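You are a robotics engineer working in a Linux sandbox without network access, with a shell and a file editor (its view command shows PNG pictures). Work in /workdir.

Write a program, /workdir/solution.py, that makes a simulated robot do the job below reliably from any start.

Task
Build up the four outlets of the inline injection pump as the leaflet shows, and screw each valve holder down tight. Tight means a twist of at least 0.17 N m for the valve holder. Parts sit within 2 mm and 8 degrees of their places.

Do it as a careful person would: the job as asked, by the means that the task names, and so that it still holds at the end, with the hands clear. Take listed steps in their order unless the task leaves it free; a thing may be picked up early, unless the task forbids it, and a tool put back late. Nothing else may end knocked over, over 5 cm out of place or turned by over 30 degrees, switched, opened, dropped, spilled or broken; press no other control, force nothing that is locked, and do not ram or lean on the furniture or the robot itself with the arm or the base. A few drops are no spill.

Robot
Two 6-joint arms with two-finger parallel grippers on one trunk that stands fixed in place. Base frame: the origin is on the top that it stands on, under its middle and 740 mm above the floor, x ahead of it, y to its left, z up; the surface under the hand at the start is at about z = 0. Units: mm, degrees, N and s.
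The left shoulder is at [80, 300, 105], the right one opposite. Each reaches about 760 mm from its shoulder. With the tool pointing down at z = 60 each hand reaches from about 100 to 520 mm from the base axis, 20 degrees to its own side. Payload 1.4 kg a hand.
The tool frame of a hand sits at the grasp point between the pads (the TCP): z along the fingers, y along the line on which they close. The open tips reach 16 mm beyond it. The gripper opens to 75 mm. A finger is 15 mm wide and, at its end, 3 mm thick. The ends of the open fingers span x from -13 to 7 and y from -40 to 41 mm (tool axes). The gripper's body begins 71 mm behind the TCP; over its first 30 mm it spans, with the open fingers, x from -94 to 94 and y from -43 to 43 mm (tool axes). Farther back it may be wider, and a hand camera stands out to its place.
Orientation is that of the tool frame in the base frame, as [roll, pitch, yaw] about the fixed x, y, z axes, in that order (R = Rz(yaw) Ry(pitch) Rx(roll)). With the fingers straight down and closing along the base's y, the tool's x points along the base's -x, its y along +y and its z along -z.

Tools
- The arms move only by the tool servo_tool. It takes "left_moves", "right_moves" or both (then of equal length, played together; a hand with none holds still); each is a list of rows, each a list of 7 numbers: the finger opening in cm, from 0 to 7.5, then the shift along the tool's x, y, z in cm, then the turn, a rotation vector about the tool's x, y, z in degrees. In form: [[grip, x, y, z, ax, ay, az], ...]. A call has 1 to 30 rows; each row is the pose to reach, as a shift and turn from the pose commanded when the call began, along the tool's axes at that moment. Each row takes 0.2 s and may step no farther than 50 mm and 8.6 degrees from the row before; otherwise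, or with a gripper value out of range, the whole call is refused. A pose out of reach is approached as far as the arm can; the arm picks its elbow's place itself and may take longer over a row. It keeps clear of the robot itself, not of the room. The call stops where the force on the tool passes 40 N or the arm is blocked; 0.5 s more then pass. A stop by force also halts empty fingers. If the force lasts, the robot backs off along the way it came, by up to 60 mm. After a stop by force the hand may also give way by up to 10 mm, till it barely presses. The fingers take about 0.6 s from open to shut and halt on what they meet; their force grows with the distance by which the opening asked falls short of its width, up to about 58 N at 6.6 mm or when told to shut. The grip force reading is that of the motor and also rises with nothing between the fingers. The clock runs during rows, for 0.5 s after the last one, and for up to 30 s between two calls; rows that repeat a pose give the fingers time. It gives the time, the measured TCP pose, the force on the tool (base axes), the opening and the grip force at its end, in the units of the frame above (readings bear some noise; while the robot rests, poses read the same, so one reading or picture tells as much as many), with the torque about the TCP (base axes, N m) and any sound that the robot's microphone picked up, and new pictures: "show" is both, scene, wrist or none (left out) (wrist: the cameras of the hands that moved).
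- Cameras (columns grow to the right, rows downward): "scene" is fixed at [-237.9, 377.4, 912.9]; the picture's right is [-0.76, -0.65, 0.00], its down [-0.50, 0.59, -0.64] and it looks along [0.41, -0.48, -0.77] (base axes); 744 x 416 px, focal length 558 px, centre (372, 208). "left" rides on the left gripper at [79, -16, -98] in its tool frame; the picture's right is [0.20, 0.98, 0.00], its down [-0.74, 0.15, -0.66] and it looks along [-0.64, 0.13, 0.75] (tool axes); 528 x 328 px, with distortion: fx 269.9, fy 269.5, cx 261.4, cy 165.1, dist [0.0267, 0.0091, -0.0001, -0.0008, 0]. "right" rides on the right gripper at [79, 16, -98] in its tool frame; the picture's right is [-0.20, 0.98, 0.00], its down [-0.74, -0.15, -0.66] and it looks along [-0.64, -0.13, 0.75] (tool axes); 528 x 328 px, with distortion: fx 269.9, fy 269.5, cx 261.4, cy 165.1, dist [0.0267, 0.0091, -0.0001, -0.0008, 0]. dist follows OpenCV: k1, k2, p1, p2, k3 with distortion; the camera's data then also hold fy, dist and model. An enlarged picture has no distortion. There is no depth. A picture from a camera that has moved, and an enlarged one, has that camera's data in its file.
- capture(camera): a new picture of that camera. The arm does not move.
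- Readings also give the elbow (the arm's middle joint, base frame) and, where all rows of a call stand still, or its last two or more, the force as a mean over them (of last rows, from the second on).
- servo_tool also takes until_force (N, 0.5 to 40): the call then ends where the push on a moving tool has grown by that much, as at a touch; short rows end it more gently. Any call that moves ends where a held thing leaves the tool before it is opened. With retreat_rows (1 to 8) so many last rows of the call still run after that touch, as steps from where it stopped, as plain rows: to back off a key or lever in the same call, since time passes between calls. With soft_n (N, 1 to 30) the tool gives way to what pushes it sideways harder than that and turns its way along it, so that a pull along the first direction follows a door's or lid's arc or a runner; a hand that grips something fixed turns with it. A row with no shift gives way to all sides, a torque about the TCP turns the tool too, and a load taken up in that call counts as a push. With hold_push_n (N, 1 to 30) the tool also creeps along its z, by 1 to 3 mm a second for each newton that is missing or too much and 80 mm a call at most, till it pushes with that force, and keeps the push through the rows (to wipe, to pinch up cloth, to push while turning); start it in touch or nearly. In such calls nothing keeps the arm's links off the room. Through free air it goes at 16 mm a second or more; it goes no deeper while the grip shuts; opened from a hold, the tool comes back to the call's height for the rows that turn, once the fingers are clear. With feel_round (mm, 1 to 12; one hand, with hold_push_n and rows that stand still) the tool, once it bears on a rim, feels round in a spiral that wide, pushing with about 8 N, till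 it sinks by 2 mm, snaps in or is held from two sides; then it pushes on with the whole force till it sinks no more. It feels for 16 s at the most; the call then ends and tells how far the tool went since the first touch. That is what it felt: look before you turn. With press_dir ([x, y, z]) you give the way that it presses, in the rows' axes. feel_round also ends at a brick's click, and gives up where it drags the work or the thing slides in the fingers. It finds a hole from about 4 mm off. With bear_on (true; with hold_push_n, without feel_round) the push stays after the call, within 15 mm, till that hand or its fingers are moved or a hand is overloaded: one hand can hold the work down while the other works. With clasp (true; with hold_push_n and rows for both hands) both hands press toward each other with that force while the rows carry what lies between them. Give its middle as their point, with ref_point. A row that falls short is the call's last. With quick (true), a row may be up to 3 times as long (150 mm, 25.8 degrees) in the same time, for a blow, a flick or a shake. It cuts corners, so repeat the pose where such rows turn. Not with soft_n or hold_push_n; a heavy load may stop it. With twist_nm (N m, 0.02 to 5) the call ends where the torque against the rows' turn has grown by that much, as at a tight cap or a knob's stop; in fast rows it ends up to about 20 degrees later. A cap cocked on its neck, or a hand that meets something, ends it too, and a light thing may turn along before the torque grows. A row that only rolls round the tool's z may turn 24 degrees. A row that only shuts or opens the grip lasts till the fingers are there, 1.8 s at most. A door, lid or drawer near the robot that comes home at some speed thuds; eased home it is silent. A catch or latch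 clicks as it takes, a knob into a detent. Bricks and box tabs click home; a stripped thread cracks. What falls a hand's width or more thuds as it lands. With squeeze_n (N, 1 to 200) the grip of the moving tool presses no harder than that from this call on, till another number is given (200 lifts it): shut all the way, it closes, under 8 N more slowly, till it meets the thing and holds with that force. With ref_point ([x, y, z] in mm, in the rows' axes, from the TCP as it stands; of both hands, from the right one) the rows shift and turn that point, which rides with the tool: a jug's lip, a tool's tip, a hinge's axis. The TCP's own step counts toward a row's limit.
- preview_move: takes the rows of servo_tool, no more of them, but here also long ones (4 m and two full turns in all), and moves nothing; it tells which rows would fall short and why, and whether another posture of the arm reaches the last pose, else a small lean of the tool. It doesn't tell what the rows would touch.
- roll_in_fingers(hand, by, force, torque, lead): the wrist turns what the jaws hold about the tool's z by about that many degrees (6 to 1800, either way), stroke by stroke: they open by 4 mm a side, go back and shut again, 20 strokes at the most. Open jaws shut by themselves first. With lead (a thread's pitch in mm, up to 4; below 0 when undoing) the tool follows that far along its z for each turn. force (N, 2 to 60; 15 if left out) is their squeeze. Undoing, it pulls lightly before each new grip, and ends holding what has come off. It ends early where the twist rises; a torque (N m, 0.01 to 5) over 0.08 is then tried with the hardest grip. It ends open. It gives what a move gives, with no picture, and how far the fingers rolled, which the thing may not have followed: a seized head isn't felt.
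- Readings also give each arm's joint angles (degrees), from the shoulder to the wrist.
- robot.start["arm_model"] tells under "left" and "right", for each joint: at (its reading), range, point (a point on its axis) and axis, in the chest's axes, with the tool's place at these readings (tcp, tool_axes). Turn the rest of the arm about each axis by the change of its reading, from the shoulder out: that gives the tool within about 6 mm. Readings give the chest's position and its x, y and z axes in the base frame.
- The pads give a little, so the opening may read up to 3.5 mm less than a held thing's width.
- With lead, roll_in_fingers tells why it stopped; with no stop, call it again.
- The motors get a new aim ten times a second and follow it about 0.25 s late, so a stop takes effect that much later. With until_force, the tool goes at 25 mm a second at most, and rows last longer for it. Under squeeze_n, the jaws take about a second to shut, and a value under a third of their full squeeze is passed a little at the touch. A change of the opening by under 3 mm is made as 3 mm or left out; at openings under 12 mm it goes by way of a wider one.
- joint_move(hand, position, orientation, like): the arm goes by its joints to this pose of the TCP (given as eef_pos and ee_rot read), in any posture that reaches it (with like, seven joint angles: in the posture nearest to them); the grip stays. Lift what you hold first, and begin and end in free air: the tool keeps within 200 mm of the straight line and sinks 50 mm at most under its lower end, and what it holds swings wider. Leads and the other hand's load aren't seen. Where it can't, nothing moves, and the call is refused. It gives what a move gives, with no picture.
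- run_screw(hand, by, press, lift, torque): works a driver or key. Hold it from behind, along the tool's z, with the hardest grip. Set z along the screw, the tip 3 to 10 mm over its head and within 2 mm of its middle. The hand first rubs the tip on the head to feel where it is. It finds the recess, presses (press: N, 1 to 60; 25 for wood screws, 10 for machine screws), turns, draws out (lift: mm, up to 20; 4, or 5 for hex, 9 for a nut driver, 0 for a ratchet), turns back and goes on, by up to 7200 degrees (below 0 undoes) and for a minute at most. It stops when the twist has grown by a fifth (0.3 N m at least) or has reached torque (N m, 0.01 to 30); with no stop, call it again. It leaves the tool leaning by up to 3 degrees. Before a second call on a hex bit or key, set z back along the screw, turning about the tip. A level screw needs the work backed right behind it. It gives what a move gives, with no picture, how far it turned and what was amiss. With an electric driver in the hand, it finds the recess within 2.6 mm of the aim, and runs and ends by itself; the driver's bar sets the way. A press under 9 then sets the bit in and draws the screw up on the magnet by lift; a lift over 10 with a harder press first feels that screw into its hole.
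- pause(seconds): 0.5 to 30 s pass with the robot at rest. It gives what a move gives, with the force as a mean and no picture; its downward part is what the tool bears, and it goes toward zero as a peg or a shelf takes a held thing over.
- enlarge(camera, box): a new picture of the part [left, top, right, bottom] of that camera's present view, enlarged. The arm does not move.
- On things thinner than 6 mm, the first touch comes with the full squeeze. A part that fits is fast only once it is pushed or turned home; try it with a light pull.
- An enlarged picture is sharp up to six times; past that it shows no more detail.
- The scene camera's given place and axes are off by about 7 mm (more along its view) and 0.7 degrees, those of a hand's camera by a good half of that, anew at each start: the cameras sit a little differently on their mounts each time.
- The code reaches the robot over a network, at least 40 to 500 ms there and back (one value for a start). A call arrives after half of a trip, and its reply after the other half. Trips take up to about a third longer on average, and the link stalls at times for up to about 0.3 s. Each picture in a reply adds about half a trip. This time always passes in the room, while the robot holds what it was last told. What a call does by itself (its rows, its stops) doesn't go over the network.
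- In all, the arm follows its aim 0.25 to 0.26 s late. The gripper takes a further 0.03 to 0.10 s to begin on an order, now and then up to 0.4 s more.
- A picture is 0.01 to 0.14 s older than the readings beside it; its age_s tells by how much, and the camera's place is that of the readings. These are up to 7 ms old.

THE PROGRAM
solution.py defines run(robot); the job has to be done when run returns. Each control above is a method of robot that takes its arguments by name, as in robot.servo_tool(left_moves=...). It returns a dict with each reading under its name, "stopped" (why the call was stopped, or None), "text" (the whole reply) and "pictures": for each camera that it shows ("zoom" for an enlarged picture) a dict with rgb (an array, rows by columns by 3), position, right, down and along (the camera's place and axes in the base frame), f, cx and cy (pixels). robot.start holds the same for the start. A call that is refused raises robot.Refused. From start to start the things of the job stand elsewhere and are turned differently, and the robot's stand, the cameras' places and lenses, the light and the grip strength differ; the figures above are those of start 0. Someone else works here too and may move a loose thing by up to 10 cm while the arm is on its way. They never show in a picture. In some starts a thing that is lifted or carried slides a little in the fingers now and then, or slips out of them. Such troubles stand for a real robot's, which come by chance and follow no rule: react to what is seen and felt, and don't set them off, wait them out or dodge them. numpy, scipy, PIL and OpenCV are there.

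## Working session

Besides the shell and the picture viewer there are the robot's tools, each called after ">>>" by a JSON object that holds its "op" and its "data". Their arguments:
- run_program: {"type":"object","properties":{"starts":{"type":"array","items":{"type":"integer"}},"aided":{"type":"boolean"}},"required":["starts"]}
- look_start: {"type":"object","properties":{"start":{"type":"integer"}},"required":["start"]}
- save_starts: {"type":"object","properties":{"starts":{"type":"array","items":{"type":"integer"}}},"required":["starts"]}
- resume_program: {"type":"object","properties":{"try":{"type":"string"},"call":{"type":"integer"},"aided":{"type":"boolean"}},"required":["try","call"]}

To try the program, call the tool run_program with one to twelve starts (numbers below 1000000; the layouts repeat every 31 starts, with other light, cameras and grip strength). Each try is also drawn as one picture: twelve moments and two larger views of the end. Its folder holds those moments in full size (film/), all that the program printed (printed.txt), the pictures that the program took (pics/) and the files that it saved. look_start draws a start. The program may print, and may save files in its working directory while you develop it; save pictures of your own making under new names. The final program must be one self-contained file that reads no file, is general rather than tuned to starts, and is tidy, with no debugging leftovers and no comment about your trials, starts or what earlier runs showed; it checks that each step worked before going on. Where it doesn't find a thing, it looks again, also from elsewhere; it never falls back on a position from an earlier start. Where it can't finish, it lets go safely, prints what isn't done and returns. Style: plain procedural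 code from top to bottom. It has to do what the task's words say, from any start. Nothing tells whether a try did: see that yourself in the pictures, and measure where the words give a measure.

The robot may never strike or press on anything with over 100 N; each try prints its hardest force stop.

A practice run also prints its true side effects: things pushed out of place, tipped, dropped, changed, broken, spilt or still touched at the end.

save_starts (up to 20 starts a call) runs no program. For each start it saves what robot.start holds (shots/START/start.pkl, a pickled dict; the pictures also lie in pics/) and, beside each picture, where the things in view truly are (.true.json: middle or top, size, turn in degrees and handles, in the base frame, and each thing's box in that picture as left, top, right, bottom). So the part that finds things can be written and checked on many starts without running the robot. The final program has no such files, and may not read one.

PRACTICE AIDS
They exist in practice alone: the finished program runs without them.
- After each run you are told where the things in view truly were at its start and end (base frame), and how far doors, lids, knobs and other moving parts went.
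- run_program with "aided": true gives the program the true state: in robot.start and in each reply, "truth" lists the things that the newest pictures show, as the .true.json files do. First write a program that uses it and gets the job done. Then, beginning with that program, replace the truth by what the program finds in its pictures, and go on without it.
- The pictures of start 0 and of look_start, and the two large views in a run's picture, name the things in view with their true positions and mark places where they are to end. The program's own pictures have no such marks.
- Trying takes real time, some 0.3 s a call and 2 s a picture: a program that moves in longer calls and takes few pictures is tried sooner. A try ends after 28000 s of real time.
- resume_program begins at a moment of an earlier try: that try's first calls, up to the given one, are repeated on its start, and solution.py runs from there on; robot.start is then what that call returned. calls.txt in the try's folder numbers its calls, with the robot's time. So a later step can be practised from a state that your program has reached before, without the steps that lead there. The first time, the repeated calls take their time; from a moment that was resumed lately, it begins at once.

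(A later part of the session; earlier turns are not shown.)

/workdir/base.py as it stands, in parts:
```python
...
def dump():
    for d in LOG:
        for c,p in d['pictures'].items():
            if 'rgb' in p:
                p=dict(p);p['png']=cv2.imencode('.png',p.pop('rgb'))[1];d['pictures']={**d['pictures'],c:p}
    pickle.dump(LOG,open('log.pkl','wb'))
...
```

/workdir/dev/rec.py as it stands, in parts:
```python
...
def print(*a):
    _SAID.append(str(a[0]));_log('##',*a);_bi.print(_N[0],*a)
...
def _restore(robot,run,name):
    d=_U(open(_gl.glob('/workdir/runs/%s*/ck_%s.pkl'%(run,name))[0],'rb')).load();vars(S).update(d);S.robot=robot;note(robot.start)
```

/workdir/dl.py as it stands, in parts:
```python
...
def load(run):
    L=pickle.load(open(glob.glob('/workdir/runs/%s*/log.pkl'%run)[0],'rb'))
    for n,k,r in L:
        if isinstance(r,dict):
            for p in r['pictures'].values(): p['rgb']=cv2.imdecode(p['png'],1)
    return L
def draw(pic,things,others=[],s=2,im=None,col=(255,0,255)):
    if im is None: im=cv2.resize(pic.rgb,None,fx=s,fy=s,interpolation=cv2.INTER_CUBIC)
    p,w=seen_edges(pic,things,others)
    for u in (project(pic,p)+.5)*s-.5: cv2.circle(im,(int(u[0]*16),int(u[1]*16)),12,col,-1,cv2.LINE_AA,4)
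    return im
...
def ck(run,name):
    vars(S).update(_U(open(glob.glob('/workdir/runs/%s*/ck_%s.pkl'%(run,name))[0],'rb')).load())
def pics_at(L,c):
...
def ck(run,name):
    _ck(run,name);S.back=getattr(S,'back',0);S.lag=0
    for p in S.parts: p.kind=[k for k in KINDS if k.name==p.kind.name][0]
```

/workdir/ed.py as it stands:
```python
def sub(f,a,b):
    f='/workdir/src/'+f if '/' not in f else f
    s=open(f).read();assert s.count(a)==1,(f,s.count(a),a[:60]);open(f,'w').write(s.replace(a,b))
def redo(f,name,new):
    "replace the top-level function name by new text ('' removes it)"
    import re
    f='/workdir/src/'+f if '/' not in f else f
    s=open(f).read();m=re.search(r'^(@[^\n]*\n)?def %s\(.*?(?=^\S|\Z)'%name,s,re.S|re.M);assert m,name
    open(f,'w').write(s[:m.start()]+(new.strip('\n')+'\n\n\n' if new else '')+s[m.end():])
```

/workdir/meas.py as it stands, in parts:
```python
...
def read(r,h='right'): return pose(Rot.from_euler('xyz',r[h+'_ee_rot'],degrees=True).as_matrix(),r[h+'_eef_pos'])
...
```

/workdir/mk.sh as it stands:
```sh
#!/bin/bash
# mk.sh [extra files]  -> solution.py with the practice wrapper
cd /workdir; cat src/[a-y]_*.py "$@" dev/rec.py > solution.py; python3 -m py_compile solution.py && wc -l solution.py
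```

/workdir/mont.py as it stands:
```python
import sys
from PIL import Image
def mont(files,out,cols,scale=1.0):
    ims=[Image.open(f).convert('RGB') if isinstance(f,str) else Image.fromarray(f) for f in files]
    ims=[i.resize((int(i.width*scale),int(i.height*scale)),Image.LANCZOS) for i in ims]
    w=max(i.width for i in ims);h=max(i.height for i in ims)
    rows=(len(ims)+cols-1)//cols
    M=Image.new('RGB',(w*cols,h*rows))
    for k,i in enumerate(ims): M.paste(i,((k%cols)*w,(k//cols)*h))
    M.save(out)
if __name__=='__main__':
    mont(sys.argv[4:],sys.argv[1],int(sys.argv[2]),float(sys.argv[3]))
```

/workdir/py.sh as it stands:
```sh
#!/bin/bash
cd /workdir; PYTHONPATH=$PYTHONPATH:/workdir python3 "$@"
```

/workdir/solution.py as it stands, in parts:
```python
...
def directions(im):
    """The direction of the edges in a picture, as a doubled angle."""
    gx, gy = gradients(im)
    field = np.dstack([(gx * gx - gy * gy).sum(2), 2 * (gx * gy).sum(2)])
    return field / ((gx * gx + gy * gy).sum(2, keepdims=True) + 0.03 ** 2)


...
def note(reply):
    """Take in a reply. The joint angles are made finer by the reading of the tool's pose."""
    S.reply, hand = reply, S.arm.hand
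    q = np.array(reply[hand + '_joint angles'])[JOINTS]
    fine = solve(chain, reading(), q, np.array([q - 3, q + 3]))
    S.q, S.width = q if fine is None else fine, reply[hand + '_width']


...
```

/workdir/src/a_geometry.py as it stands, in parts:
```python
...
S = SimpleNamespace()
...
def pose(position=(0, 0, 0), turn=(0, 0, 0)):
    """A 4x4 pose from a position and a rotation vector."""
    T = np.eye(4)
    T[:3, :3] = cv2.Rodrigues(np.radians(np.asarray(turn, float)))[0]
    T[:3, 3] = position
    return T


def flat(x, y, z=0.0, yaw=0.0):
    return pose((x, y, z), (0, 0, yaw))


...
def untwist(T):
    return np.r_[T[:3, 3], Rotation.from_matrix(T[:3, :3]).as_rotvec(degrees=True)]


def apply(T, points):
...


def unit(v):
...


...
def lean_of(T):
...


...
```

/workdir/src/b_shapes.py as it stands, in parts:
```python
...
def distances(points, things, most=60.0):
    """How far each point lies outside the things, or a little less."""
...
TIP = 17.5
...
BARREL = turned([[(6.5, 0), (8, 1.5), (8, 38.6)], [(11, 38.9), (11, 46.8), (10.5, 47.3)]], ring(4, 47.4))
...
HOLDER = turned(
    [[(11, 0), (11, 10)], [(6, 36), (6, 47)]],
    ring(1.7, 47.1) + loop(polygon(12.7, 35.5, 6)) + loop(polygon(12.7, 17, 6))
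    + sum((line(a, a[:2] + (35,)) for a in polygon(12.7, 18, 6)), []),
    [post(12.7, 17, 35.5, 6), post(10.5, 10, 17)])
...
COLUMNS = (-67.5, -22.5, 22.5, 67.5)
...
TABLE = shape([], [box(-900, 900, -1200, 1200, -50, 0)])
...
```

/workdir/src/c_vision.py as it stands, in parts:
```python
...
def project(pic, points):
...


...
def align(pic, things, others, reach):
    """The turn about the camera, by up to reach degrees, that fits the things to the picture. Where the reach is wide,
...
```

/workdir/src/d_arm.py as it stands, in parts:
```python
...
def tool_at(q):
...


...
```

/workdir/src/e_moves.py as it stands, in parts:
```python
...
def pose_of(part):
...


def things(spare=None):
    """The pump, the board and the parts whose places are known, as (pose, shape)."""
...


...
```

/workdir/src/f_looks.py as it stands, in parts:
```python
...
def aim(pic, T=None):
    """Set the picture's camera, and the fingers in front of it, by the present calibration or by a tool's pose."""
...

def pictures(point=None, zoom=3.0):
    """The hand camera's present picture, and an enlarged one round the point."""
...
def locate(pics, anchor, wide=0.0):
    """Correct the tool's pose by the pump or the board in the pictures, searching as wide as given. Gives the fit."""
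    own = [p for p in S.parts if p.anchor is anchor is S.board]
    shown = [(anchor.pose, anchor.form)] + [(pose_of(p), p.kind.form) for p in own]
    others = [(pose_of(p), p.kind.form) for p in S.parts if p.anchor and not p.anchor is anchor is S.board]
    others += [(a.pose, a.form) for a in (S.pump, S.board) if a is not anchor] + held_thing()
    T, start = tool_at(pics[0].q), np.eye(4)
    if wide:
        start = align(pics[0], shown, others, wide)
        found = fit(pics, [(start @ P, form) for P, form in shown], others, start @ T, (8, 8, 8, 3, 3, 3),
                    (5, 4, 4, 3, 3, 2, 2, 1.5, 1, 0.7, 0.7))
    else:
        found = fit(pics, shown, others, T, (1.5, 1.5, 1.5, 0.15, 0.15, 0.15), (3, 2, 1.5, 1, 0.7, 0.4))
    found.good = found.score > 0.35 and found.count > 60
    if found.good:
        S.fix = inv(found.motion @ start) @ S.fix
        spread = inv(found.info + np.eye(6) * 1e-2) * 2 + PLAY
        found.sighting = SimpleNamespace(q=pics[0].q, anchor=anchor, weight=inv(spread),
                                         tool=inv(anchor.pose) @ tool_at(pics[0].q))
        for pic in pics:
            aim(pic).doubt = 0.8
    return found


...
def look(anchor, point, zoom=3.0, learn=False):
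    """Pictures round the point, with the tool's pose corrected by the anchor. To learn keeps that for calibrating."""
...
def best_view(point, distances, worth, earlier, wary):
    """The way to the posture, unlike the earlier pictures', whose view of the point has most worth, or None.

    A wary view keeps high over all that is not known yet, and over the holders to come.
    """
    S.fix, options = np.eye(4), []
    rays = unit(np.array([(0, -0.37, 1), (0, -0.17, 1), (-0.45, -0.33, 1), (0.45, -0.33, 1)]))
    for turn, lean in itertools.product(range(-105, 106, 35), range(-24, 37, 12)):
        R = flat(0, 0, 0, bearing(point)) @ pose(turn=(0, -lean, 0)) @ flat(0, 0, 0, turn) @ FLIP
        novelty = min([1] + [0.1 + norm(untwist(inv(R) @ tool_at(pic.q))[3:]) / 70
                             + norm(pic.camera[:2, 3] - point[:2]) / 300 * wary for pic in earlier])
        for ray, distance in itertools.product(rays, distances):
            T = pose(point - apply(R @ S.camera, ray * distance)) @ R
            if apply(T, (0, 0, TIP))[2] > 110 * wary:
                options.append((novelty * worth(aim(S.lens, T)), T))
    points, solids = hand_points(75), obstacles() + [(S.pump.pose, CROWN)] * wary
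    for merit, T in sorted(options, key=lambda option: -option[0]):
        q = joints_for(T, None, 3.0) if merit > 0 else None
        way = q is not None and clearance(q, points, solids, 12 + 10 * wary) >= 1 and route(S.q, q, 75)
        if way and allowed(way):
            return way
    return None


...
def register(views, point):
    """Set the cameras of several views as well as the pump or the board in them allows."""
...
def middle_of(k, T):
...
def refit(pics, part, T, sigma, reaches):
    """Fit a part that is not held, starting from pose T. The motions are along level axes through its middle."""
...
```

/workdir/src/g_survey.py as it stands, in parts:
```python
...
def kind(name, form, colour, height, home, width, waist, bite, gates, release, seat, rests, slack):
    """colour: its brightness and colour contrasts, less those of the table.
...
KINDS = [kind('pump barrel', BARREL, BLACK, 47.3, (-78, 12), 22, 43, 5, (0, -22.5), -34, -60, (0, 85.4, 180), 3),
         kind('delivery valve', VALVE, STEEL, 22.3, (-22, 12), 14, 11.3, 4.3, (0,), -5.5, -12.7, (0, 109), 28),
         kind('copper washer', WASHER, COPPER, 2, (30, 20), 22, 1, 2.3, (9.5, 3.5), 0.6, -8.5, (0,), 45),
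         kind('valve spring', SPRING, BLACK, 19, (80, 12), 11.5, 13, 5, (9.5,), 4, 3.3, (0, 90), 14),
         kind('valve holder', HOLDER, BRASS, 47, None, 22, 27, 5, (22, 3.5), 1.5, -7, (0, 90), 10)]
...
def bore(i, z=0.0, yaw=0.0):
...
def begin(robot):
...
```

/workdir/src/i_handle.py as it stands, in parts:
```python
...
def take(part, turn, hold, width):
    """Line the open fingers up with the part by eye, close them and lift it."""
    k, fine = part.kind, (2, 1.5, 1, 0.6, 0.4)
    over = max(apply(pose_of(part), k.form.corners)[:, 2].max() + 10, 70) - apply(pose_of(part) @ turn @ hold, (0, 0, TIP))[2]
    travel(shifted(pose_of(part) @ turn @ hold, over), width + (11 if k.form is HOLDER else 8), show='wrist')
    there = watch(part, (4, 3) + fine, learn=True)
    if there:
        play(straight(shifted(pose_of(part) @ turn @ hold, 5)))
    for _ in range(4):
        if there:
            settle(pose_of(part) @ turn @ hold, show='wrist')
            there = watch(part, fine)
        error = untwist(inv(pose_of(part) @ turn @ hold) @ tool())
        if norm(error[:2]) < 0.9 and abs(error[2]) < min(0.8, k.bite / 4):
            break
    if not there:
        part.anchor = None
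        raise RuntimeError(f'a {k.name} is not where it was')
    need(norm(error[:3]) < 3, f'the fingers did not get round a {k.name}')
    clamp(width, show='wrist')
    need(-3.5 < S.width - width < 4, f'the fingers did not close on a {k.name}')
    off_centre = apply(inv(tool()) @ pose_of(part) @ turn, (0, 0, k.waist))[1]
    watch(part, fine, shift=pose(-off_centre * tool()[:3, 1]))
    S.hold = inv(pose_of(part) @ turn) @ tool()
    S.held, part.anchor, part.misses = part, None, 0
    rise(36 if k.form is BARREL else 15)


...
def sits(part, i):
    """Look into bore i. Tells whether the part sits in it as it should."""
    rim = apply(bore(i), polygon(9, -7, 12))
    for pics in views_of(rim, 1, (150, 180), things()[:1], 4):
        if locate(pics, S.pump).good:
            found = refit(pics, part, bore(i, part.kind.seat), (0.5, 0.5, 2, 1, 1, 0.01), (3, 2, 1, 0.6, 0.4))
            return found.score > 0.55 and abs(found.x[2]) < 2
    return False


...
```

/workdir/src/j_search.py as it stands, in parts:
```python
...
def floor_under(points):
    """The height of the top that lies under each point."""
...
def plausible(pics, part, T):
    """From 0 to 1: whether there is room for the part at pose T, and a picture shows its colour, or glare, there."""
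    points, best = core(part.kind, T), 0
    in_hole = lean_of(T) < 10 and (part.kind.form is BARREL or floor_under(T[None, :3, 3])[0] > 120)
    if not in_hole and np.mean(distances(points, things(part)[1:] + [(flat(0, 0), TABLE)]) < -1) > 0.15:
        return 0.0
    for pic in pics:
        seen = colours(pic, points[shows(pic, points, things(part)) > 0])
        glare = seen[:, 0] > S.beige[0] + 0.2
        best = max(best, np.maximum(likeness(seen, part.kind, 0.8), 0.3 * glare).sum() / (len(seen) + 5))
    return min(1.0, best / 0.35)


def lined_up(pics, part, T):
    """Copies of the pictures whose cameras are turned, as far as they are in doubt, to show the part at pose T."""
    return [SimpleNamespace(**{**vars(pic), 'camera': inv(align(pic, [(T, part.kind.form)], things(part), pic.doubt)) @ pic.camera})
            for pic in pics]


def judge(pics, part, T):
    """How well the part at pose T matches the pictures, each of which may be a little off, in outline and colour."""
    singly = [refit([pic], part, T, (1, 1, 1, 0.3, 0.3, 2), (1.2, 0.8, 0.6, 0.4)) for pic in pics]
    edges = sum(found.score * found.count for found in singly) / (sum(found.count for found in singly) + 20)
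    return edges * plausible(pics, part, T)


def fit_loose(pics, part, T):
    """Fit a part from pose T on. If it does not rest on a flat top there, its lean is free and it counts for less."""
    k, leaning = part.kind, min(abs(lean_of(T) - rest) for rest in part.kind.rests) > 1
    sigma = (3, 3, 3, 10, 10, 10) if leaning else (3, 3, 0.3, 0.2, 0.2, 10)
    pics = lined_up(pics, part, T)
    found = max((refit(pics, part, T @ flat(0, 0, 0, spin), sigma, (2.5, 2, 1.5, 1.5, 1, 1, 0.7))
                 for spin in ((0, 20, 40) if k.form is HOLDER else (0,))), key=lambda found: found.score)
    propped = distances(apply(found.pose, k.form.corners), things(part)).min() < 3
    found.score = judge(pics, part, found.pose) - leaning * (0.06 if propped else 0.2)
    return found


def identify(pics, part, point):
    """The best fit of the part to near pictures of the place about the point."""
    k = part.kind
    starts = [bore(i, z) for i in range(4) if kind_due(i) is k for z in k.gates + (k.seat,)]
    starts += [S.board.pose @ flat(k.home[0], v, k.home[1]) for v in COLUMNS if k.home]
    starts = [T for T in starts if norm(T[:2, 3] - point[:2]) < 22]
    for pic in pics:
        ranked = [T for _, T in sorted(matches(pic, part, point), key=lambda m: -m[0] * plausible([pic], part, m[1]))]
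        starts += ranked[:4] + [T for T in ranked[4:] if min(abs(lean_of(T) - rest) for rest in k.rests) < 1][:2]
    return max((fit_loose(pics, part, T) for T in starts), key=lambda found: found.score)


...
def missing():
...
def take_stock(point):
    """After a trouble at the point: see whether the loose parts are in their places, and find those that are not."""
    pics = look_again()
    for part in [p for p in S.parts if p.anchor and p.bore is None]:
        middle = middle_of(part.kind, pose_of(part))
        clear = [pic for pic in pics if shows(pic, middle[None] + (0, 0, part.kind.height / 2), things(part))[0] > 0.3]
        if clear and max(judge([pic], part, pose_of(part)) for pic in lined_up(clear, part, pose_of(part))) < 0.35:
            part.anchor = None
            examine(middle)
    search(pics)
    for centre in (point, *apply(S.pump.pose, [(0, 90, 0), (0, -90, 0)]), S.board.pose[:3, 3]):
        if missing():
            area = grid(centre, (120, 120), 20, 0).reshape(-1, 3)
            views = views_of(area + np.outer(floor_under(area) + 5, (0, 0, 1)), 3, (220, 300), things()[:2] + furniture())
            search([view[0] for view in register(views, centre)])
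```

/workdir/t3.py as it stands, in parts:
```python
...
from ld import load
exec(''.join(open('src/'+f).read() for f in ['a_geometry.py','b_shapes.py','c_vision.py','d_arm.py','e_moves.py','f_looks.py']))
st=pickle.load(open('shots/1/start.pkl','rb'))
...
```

View /tmp/m1.png

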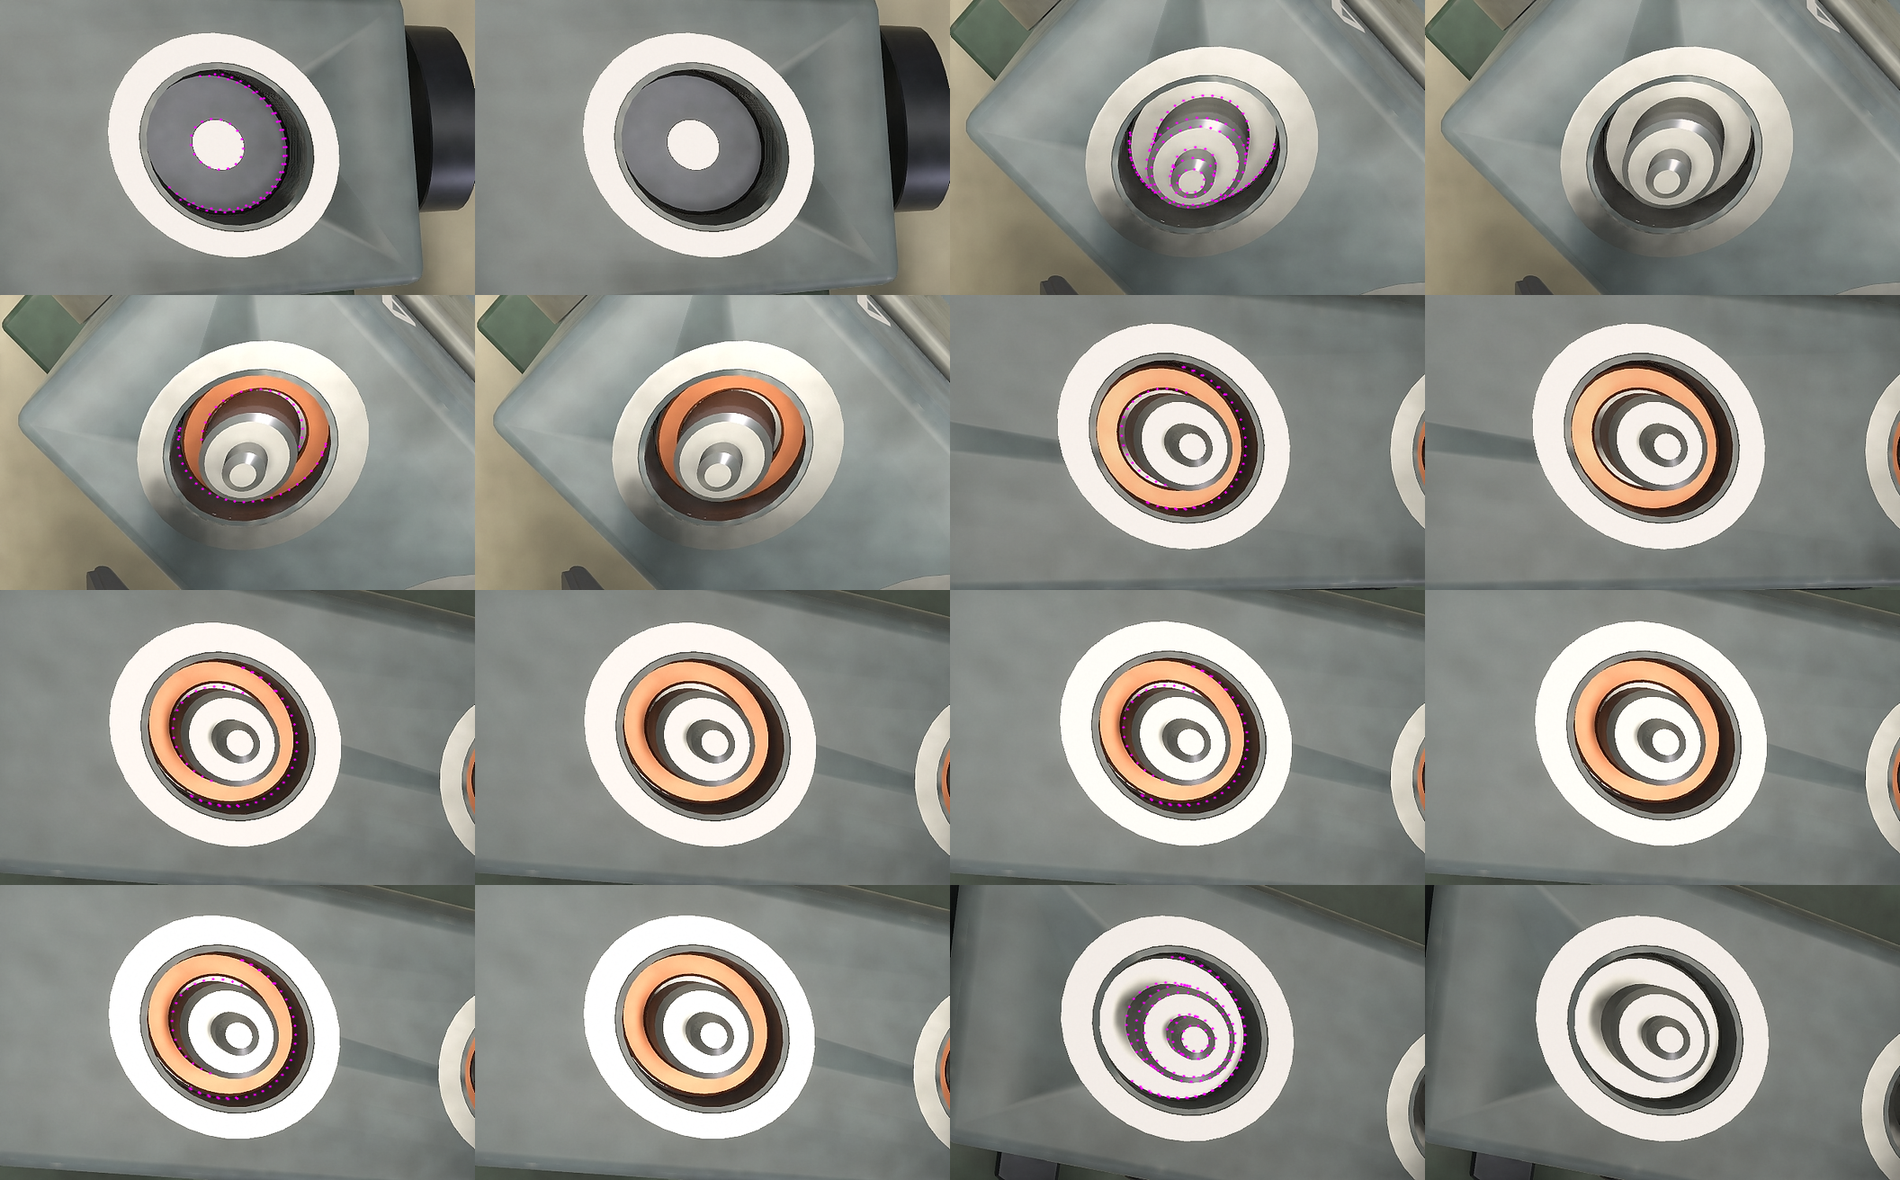

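```bash
cd /workdir && cat > /tmp/a.py <<'EOF'
from dl import *
import pickle
data=[]
for run,spans in (('022_start0',((43,50),(50,56),(56,63),(63,69),(69,90),(90,96))),('022_start6',((49,56),(56,62),(62,68),(68,74),(389,396),(425,431),(528,535)))):
    L=load(run)
    for c,c1 in spans:
        begin(SimpleNamespace(start=L[0][2]));ck(run,'e%d'%c);P=S._pt
        cs=[j for j in range(c+1,int(c1)+1) if L[j][0]=='servo_tool' and L[j][2]['pictures']]
        part=[p for p in missing() if p.kind.form is HOLDER][0]
        for v in register([pics_at(L,j) for j in cs],P):
            f=identify([v[1]],part,P)
            if f.score>.5 and lean_of(f.pose)<5: data.append((v[1],f.pose))
pickle.dump(data,open('/tmp/hold.pkl','wb'));print(len(data))
ang=[np.degrees(np.arccos(unit(p.camera[:3,3]-T[:3,3])[2])) for p,T in data];print(np.round(ang))
ims=[]
for n in np.argsort(ang)[::-1][:8]:
    p,T=data[n];u,v=(project(p,apply(T,(0,0,24)))*3).astype(int);a=draw(p,[(T,HOLDER)],s=3);b=cv2.resize(p.rgb,None,fx=3,fy=3,interpolation=cv2.INTER_CUBIC)
    ims+=[cv2.getRectSubPix(x,(460,460),(int(u),int(v))) for x in (b,a)]
mont(ims,'/tmp/m1.png',4,1)
EOF
./py.sh /tmp/a.py
```

```text
26
[ 9. 12.  7. 14.  8.  7.  9. 10. 12. 15.  8. 15.  7.  6.  7. 10.  8.  7. 10. 15.  8.  7.  8.  7.  8.  7.]
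```

View /tmp/m1.png

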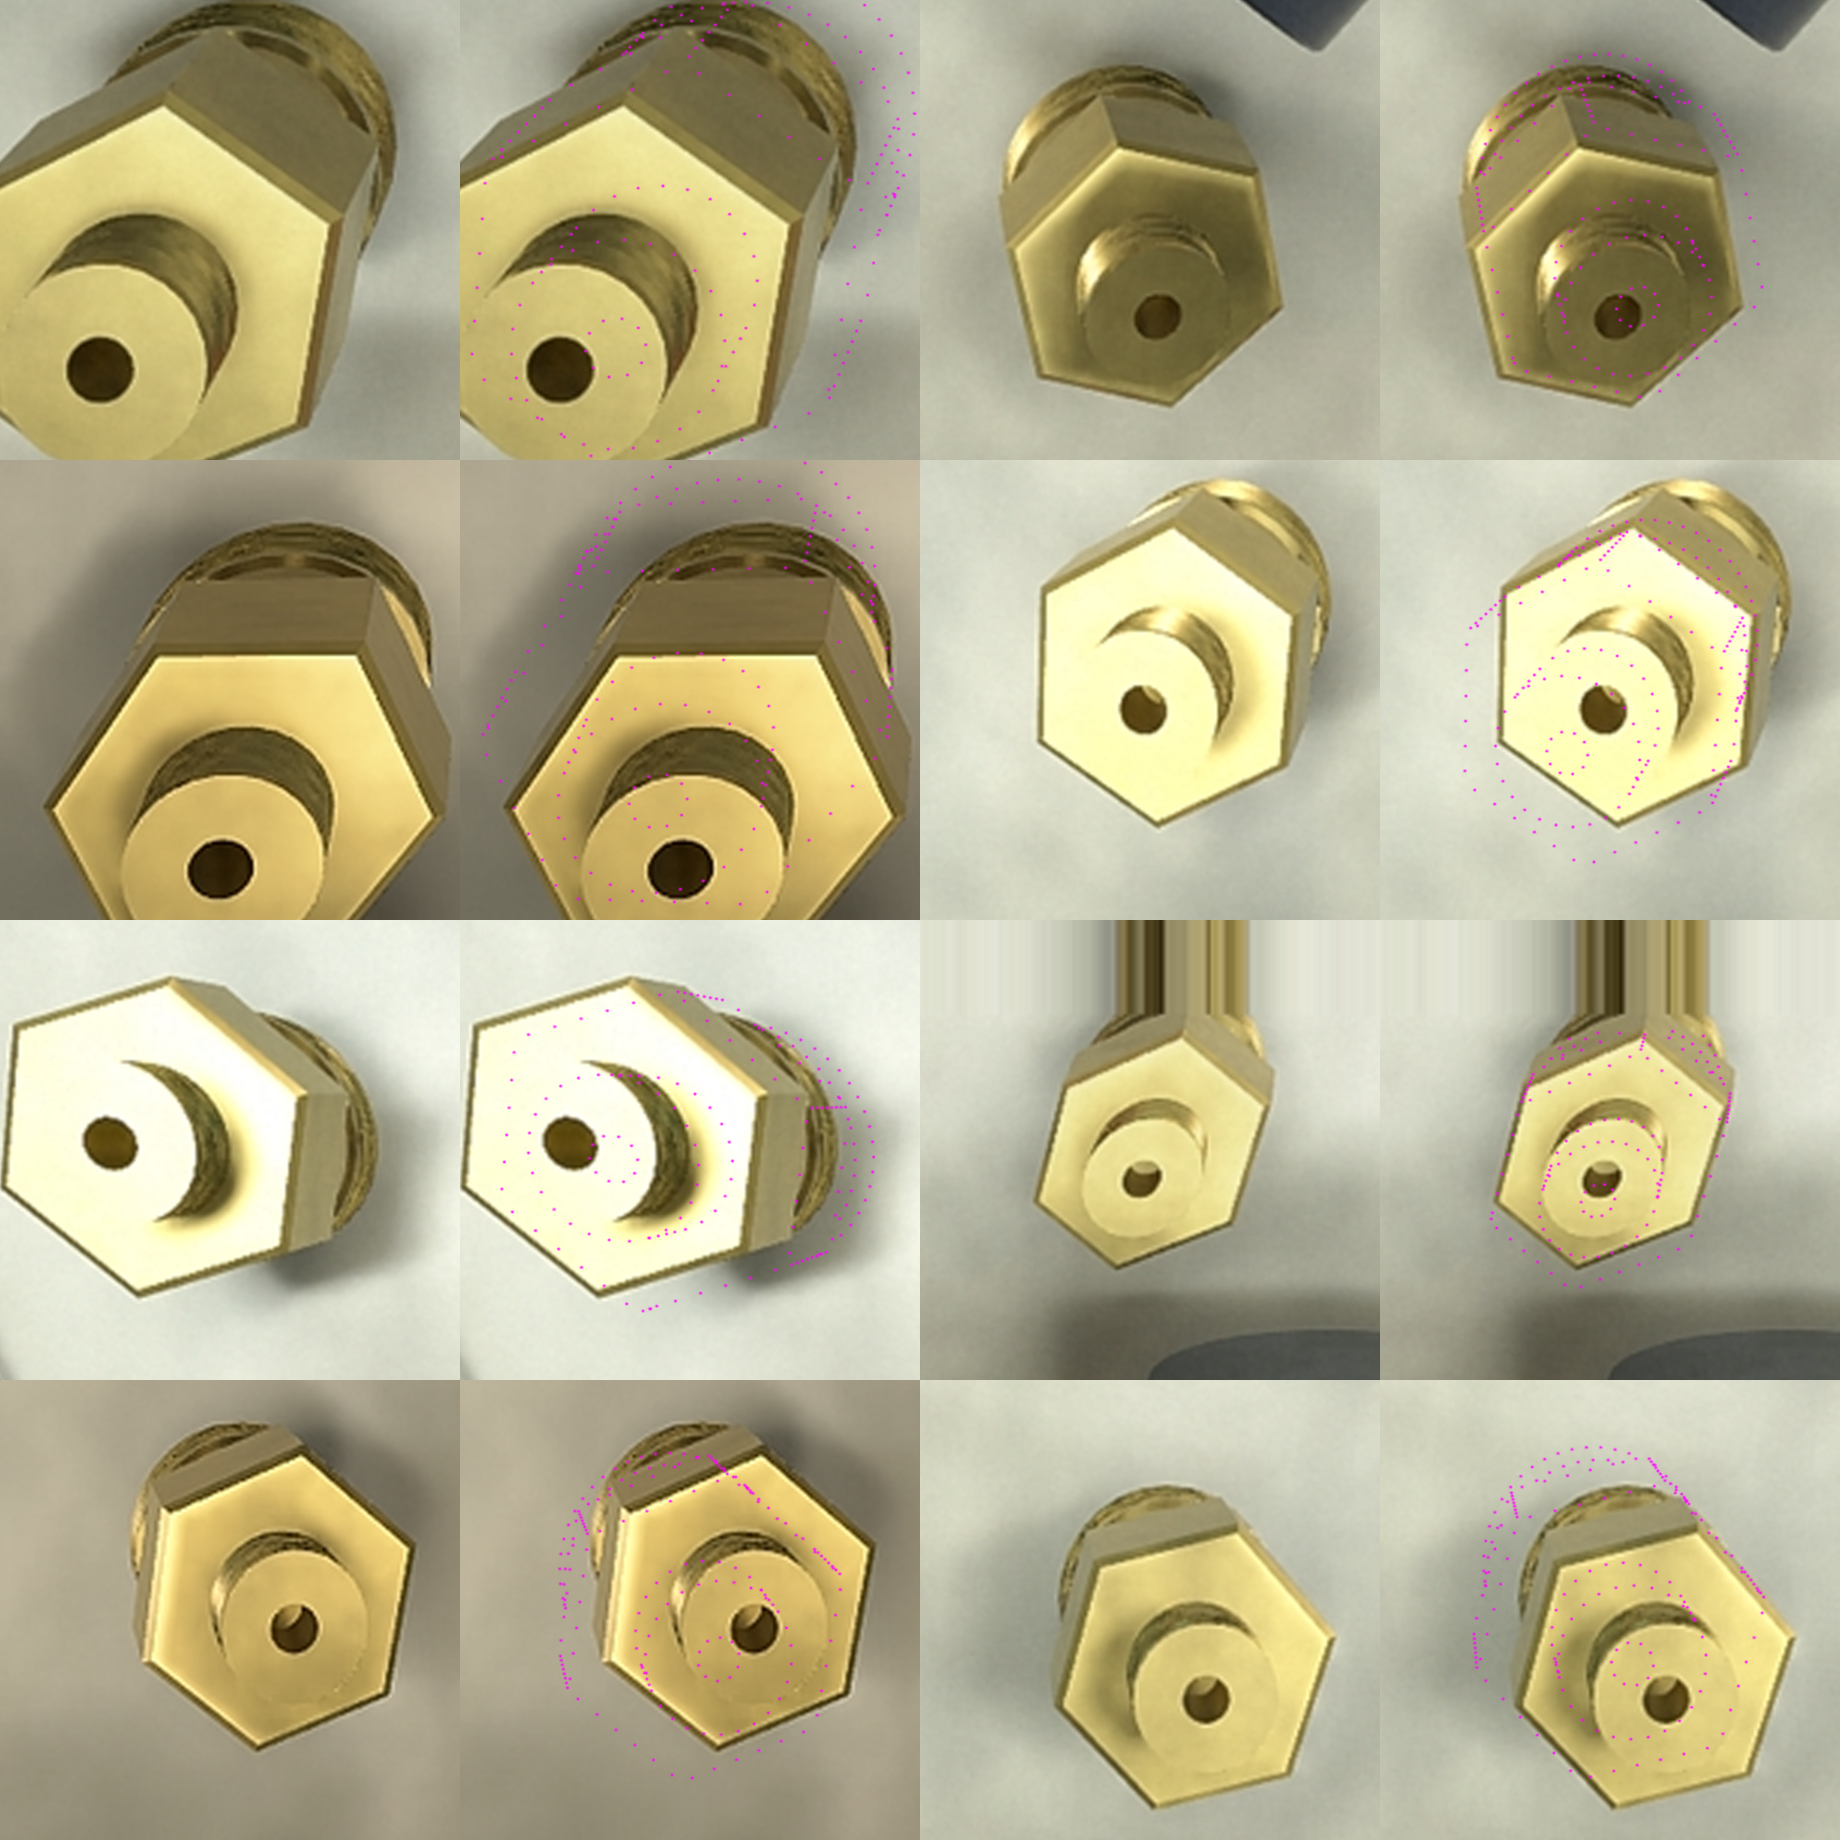

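```bash
cd /workdir && python3 - <<'EOF'
from ed import *
redo('j_search.py','lined_up','''
def lined_up(pics, part, T):
    """Copies of the pictures with their cameras turned, as far as they are in doubt, so that they show the part at
    pose T. Also the level shift of the part that would do the same on the whole."""
    middle, copies, shifts = middle_of(part.kind, T), [], []
    doubts = np.minimum([pic.doubt + distances(middle[None], things()[:2], 200)[0] / 100 for pic in pics], 2.6)
    for pic, doubt in zip(pics, doubts):
        motion = align(pic, [(T, part.kind.form)], things(part), doubt)
        copies.append(SimpleNamespace(**{**vars(pic), 'camera': inv(motion) @ pic.camera}))
        shifts.append(apply(motion, middle) - middle)
    return copies, pose(np.average(shifts, 0, doubts ** -2) * (1, 1, 0))
''')
redo('j_search.py','fit_loose','''
def propped(part, T):
    """Whether the part at pose T has something to rest on at both sides of its middle."""
    form = part.kind.form
    skin = apply(T, form.middle + np.vstack([(form.corners - form.middle) * (1, 1, s) for s in (1, 0.6, 0.2)]))
    touching = skin[distances(skin, things(part) + [(flat(0, 0), TABLE)]) < 1.3] - middle_of(part.kind, T)
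    along = touching[:, :2] @ unit(T[:2, 2])
    return (along < 0).any() and (along > 0).any()


def fit_loose(pics, part, T):
    """Fit a part from pose T on. If it does not rest on a flat top there, its lean is free and it counts for less."""
    k, leaning = part.kind, min(abs(lean_of(T) - rest) for rest in part.kind.rests) > 1
    sigma = (3, 3, 3, 10, 10, 10) if leaning else (3, 3, 0.3, 0.2, 0.2, 10)
    pics, shift = lined_up(pics, part, T)
    found = max((refit(pics, part, T @ flat(0, 0, 0, spin), sigma, (2.5, 2, 1.5, 1.5, 1, 1, 0.7))
                 for spin in ((0, 20, 40) if k.form is HOLDER else (0,))), key=lambda found: found.score)
    found.score = judge(pics, part, found.pose) - leaning * (0.06 if propped(part, shift @ found.pose) else 0.15)
    found.pose = shift @ found.pose
    return found
''')
sub('j_search.py',"for pic in lined_up(clear, part, pose_of(part)))","for pic in lined_up(clear, part, pose_of(part))[0])")
sub('j_search.py',"""    in_hole = lean_of(T) < 10 and (part.kind.form is BARREL or floor_under(T[None, :3, 3])[0] > 120)
""","""    holes = [bore(i)[:2, 3] for i in range(4)] + [apply(S.board.pose, (KINDS[0].home[0], v, 0))[:2] for v in COLUMNS]
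    in_hole = norm(holes - middle_of(part.kind, T)[:2], axis=1).min() < 2.5
""")
sub('f_looks.py',"aim(pic).doubt = 0.8","aim(pic).doubt = 0.25")
sub('f_looks.py',"""        novelty = min([1] + [0.1 + norm(untwist(inv(R) @ tool_at(pic.q))[3:]) / 70
                             + norm(pic.camera[:2, 3] - point[:2]) / 300 * wary for pic in earlier])
        for ray, distance in itertools.product(rays, distances):
            T = pose(point - apply(R @ S.camera, ray * distance)) @ R
            if apply(T, (0, 0, TIP))[2] > 110 * wary:
                options.append((novelty * worth(aim(S.lens, T)), T))
""","""        turned_by = [norm(untwist(inv(R) @ tool_at(pic.q))[3:]) for pic in earlier]
        for ray, distance in itertools.product(rays, distances):
            T = pose(point - apply(R @ S.camera, ray * distance)) @ R
            eye = aim(S.lens, T).camera[:3, 3]
            novelty = min([1] + [0.1 + wary * angle / 70 + 1.5 * norm(unit(pic.camera[:3, 3] - point) - unit(eye - point))
                                 for pic, angle in zip(earlier, turned_by)])
            if apply(T, (0, 0, TIP))[2] > 110 * wary:
                options.append((novelty * worth(S.lens), T))
""")
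redo('i_handle.py','watch','''
def watch(part, first=False, shift=np.eye(4)):
    """Look at a part that is about to be taken, and note just where it is. On the table it is its own landmark."""
    k, T, on_table = part.kind, shift @ pose_of(part), part.anchor is S.table
    if on_table and not first:
        pics = pictures(middle_of(k, T), 2.6)
    else:
        pics = look(part.anchor, middle_of(k, T), 2.6, first)
    if first:
        T = pose((apply(align(pics[1], [(T, k.form)], things(part), 3), middle_of(k, T)) - middle_of(k, T)) * (1, 1, 0)) @ T
    found = refit(pics, part, T, (1.5, 1.5, 0.7 if on_table else 0.05, 0.2, 0.2, 4), (2.5, 2, 1.5, 1, 0.6, 0.4))
    part.place = inv(part.anchor.pose) @ found.pose
    return found.score > 0.33
''')
sub('i_handle.py',"    k, fine = part.kind, (2, 1.5, 1, 0.6, 0.4)\n","    k = part.kind\n")
sub('i_handle.py',"there = watch(part, (4, 3) + fine, learn=True)","there = watch(part, first=True)")
sub('i_handle.py',"there = watch(part, fine)","there = watch(part)")
sub('i_handle.py',"watch(part, fine, shift=","watch(part, shift=")
sub('i_handle.py',"""(0.5, 0.5, 2, 1, 1, 0.01), (3, 2, 1, 0.6, 0.4))
            return found.score > 0.55 and abs(found.x[2]) < 2""","""(0.7, 0.7, 1.5, 1, 1, 0.01), (3, 2, 1, 0.6, 0.4))
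            return found.score * plausible(pics[1:], part, found.pose) > 0.5 and found.x[2] < 1.5""")
EOF
./py.sh t10.py 022_start0:56:63 022_start0:69:90 022_start6:389:396 022_start6:62:68 022_start6:702:719 ; ./py.sh t8.py 020_start0,020_start6 | awk '$0 !~ /\*0\.[7-9]/'; ./mk.sh
```

```text
022_start0:56:63 valve holder 0.67 plaus 0.85 [ 234.4 -349.7   -0.3] 0 [np.float64(0.75), np.float64(0.5)]
022_start0:69:90 valve holder 0.71 plaus 1.0 [ 237.2 -348.4   -2. ] 1 [np.float64(0.75), np.float64(0.38)]
022_start6:389:396 valve holder 0.57 plaus 0.84 [ 147.7 -539.5    0.1] 0 [np.float64(0.7), np.float64(0.47)]
022_start6:62:68 valve holder 0.64 plaus 0.95 [ 122.1 -480.9   -0.4] 0 [np.float64(0.76), np.float64(0.49)]
022_start6:702:719 copper washer 0.66 plaus 1.0 [ 279.  -500.1  116.8] 0 [np.float64(0.88), np.float64(0.78)]
delivery valve [170.0, -51.0, 8.0] 110 2 *0.52 err [ 0.1 -0.3  0.3] lean 109 col 1.00 cpu 5
delivery valve [91.0, -33.0, 8.0] 109 2 *0.50 err [-0.6  0.9 -0. ] lean 109 col 1.00 cpu 3
valve spring [225.0, -164.0, 109.0] 108 2 *0.44 err [-14.2  -1.2  22.7] lean 90 col 1.00 cpu 1
valve spring [225.0, -363.0, 18.0] 90 2 *0.52 err [-0.7 -1.7 -0.2] lean 90 col 1.00 cpu 1
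valve holder [111.0, -596.0, 24.0] 0 2 *0.68 err [-0.1 -2.1 -0.2] lean 1 col 0.93 cpu 3
delivery valve [313.0, -385.0, 20.0] 110 2 *0.55 err [-0.7 -1.6 -0.1] lean 109 col 1.00 cpu 3
1961 solution.py
```

```bash
cd /workdir && cat > rs.sh <<'EOF'
#!/bin/bash
# rs.sh run call [extra python]  -> solution.py that resumes from that checkpoint
cd /workdir; printf "\n\n_RESUME=('$1',$2)\n$3\n" > /tmp/res.py; ./mk.sh /tmp/res.py
EOF
chmod +x rs.sh; python3 - <<'EOF'
from ed import *
sub('/workdir/dev/rec.py',"vars(S).update(d);S.robot=robot;note(robot.start)","vars(S).update({'back':0,'lag':0,**d});S.robot=robot;note(robot.start)\n    for p in S.before+[S.lens]: p.field=cv2.GaussianBlur(directions(p.im),(0,0),1.6);p.doubt=2.6")
EOF
ls runs/022_start6/ck_7*; sed -n '718,722p' runs/022_start6/calls.txt | cut -c1-120; ./rs.sh 022_start6 719 "_H=1"; python3 - <<'EOF'
s=open('/workdir/solution.py').read().replace("'back':0,","'back':455,");open('/workdir/solution.py','w').write(s)
EOF
```

```text
runs/022_start6/ck_719.pkl
runs/022_start6/ck_734.pkl
runs/022_start6/ck_74.pkl
718 1440.7 s servo_tool
719 1440.8 s enlarge
720 1445.7 s preview_move
721 1451.0 s servo_tool
722 1451.2 s enlarge
1966 solution.py
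```

>>> {"op": "resume_program", "data": {"try": "022_start6", "call": 719}}

```text
start 6: the program ran to its end; ended at 2543 s after 464 calls; force stops 0; side effects: none; picture: runs/023_start6/film.png
truly, at the start (base frame, mm): pump barrel middle [266.0, -202.0, 36.0], turned -98.0 degrees; delivery valve middle [258.0, -258.0, 23.0], turned -98.0 degrees; copper washer middle [251.0, -309.0, 21.0], turned -98.0 degrees; valve spring middle [244.0, -359.0, 22.0], turned -98.0 degrees; pump barrel middle [310.0, -208.0, 36.0], turned -98.0 degrees; delivery valve middle [302.0, -264.0, 23.0], turned -98.0 degrees; copper washer middle [295.0, -315.0, 21.0], turned -98.0 degrees; pump barrel middle [355.0, -215.0, 36.0], turned -98.0 degrees; delivery valve middle [347.0, -270.0, 23.0], turned -98.0 degrees; copper washer middle [340.0, -322.0, 21.0], turned -98.0 degrees; valve spring middle [333.0, -371.0, 22.0], turned -98.0 degrees; pump barrel middle [399.0, -221.0, 36.0], turned -98.0 degrees; delivery valve middle [392.0, -276.0, 23.0], turned -98.0 degrees; copper washer middle [384.0, -328.0, 21.0], turned -98.0 degrees; valve spring middle [377.0, -377.0, 22.0], turned -98.0 degrees; valve holder middle [126.0, -482.0, 24.0], turned -60.0 degrees
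truly, at the end (base frame, mm): delivery valve middle [275.0, -615.0, 124.0], turned -40.0 degrees; valve spring middle [275.0, -615.0, 138.0], turned -108.0 degrees; delivery valve middle [275.0, -565.0, 124.0], turned -111.0 degrees; valve spring middle [288.0, -365.0, 22.0], turned -98.0 degrees; delivery valve middle [275.0, -515.0, 124.0], turned -112.0 degrees; valve spring middle [275.0, -565.0, 138.0], turned -61.0 degrees; delivery valve middle [275.0, -465.0, 124.0], turned -30.0 degrees; valve spring middle [377.0, -377.0, 22.0], turned -98.0 degrees; valve holder middle [126.0, -482.0, 24.0], turned -60.0 degrees; valve holder middle [173.0, -504.0, 24.0], turned -77.0 degrees; valve holder middle [143.0, -544.0, 24.0], turned -91.0 degrees; valve holder middle [111.0, -596.0, 24.0], turned -78.0 degrees; parts board middle [322.0, -289.0, 22.0], turned -98.0 degrees; filter lid middle [325.0, 190.0, 29.0], turned -90.0 degrees; yellow filter element middle [225.0, 190.0, 25.0], turned -90.0 degrees; injection pump leaflet middle [586.0, -404.0, 133.0], turned -87.0 degrees
799 examined [ 287. -600.  126.] ('valve spring', '(286.7 -599.8 128.9 lean 0 head -86)', 3)
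802 Trouble: a valve spring is not where it was.
854 examined [  85. -260.   26.] None
860 examined [  75. -240.   26.] None
868 examined [  60. -255.   26.] None
874 examined [  55. -235.    8.] None
881 examined [  40. -260.    8.] None
884 Trouble: the arm has been stopped on its way.
934 examined [  55. -230.    8.] None
941 examined [  35. -225.   26.] None
949 examined [  40. -245.    8.] None
955 examined [  70. -245.    8.] None
961 examined [  50. -210.   26.] None
968 examined [  35. -265.    8.] None
983 examined [ 300. -435.   73.] ('valve spring', '(311.1 -437.2 17.8 lean 90 head 6)', None)
1013 examined [ 283. -549.  126.] ('valve spring', '(283.2 -550.1 134.6 lean 0 head -85)', None)
1013 Trouble: a valve spring does not sit in bore 3.
1056 Trouble: a valve spring is not where it was.
1106 examined [  90. -330.   26.] None
1112 examined [  90. -270.   26.] None
1120 examined [ 300. -430.   73.] ('valve spring', '(311.5 -436.9 17.6 lean 90 head 4)', None)
1123 Trouble: a valve spring is not where it was.
1173 examined [  95. -325.   26.] None
1179 examined [ 280. -350.   20.] ('valve spring', '(280.2 -348.2 12.0 lean 0 head -0)', None)
1183 Trouble: a valve spring is not where it was.
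1183 dev limit
1183 clock 2542.9 pics 244 real s 1063 cpu 131
```

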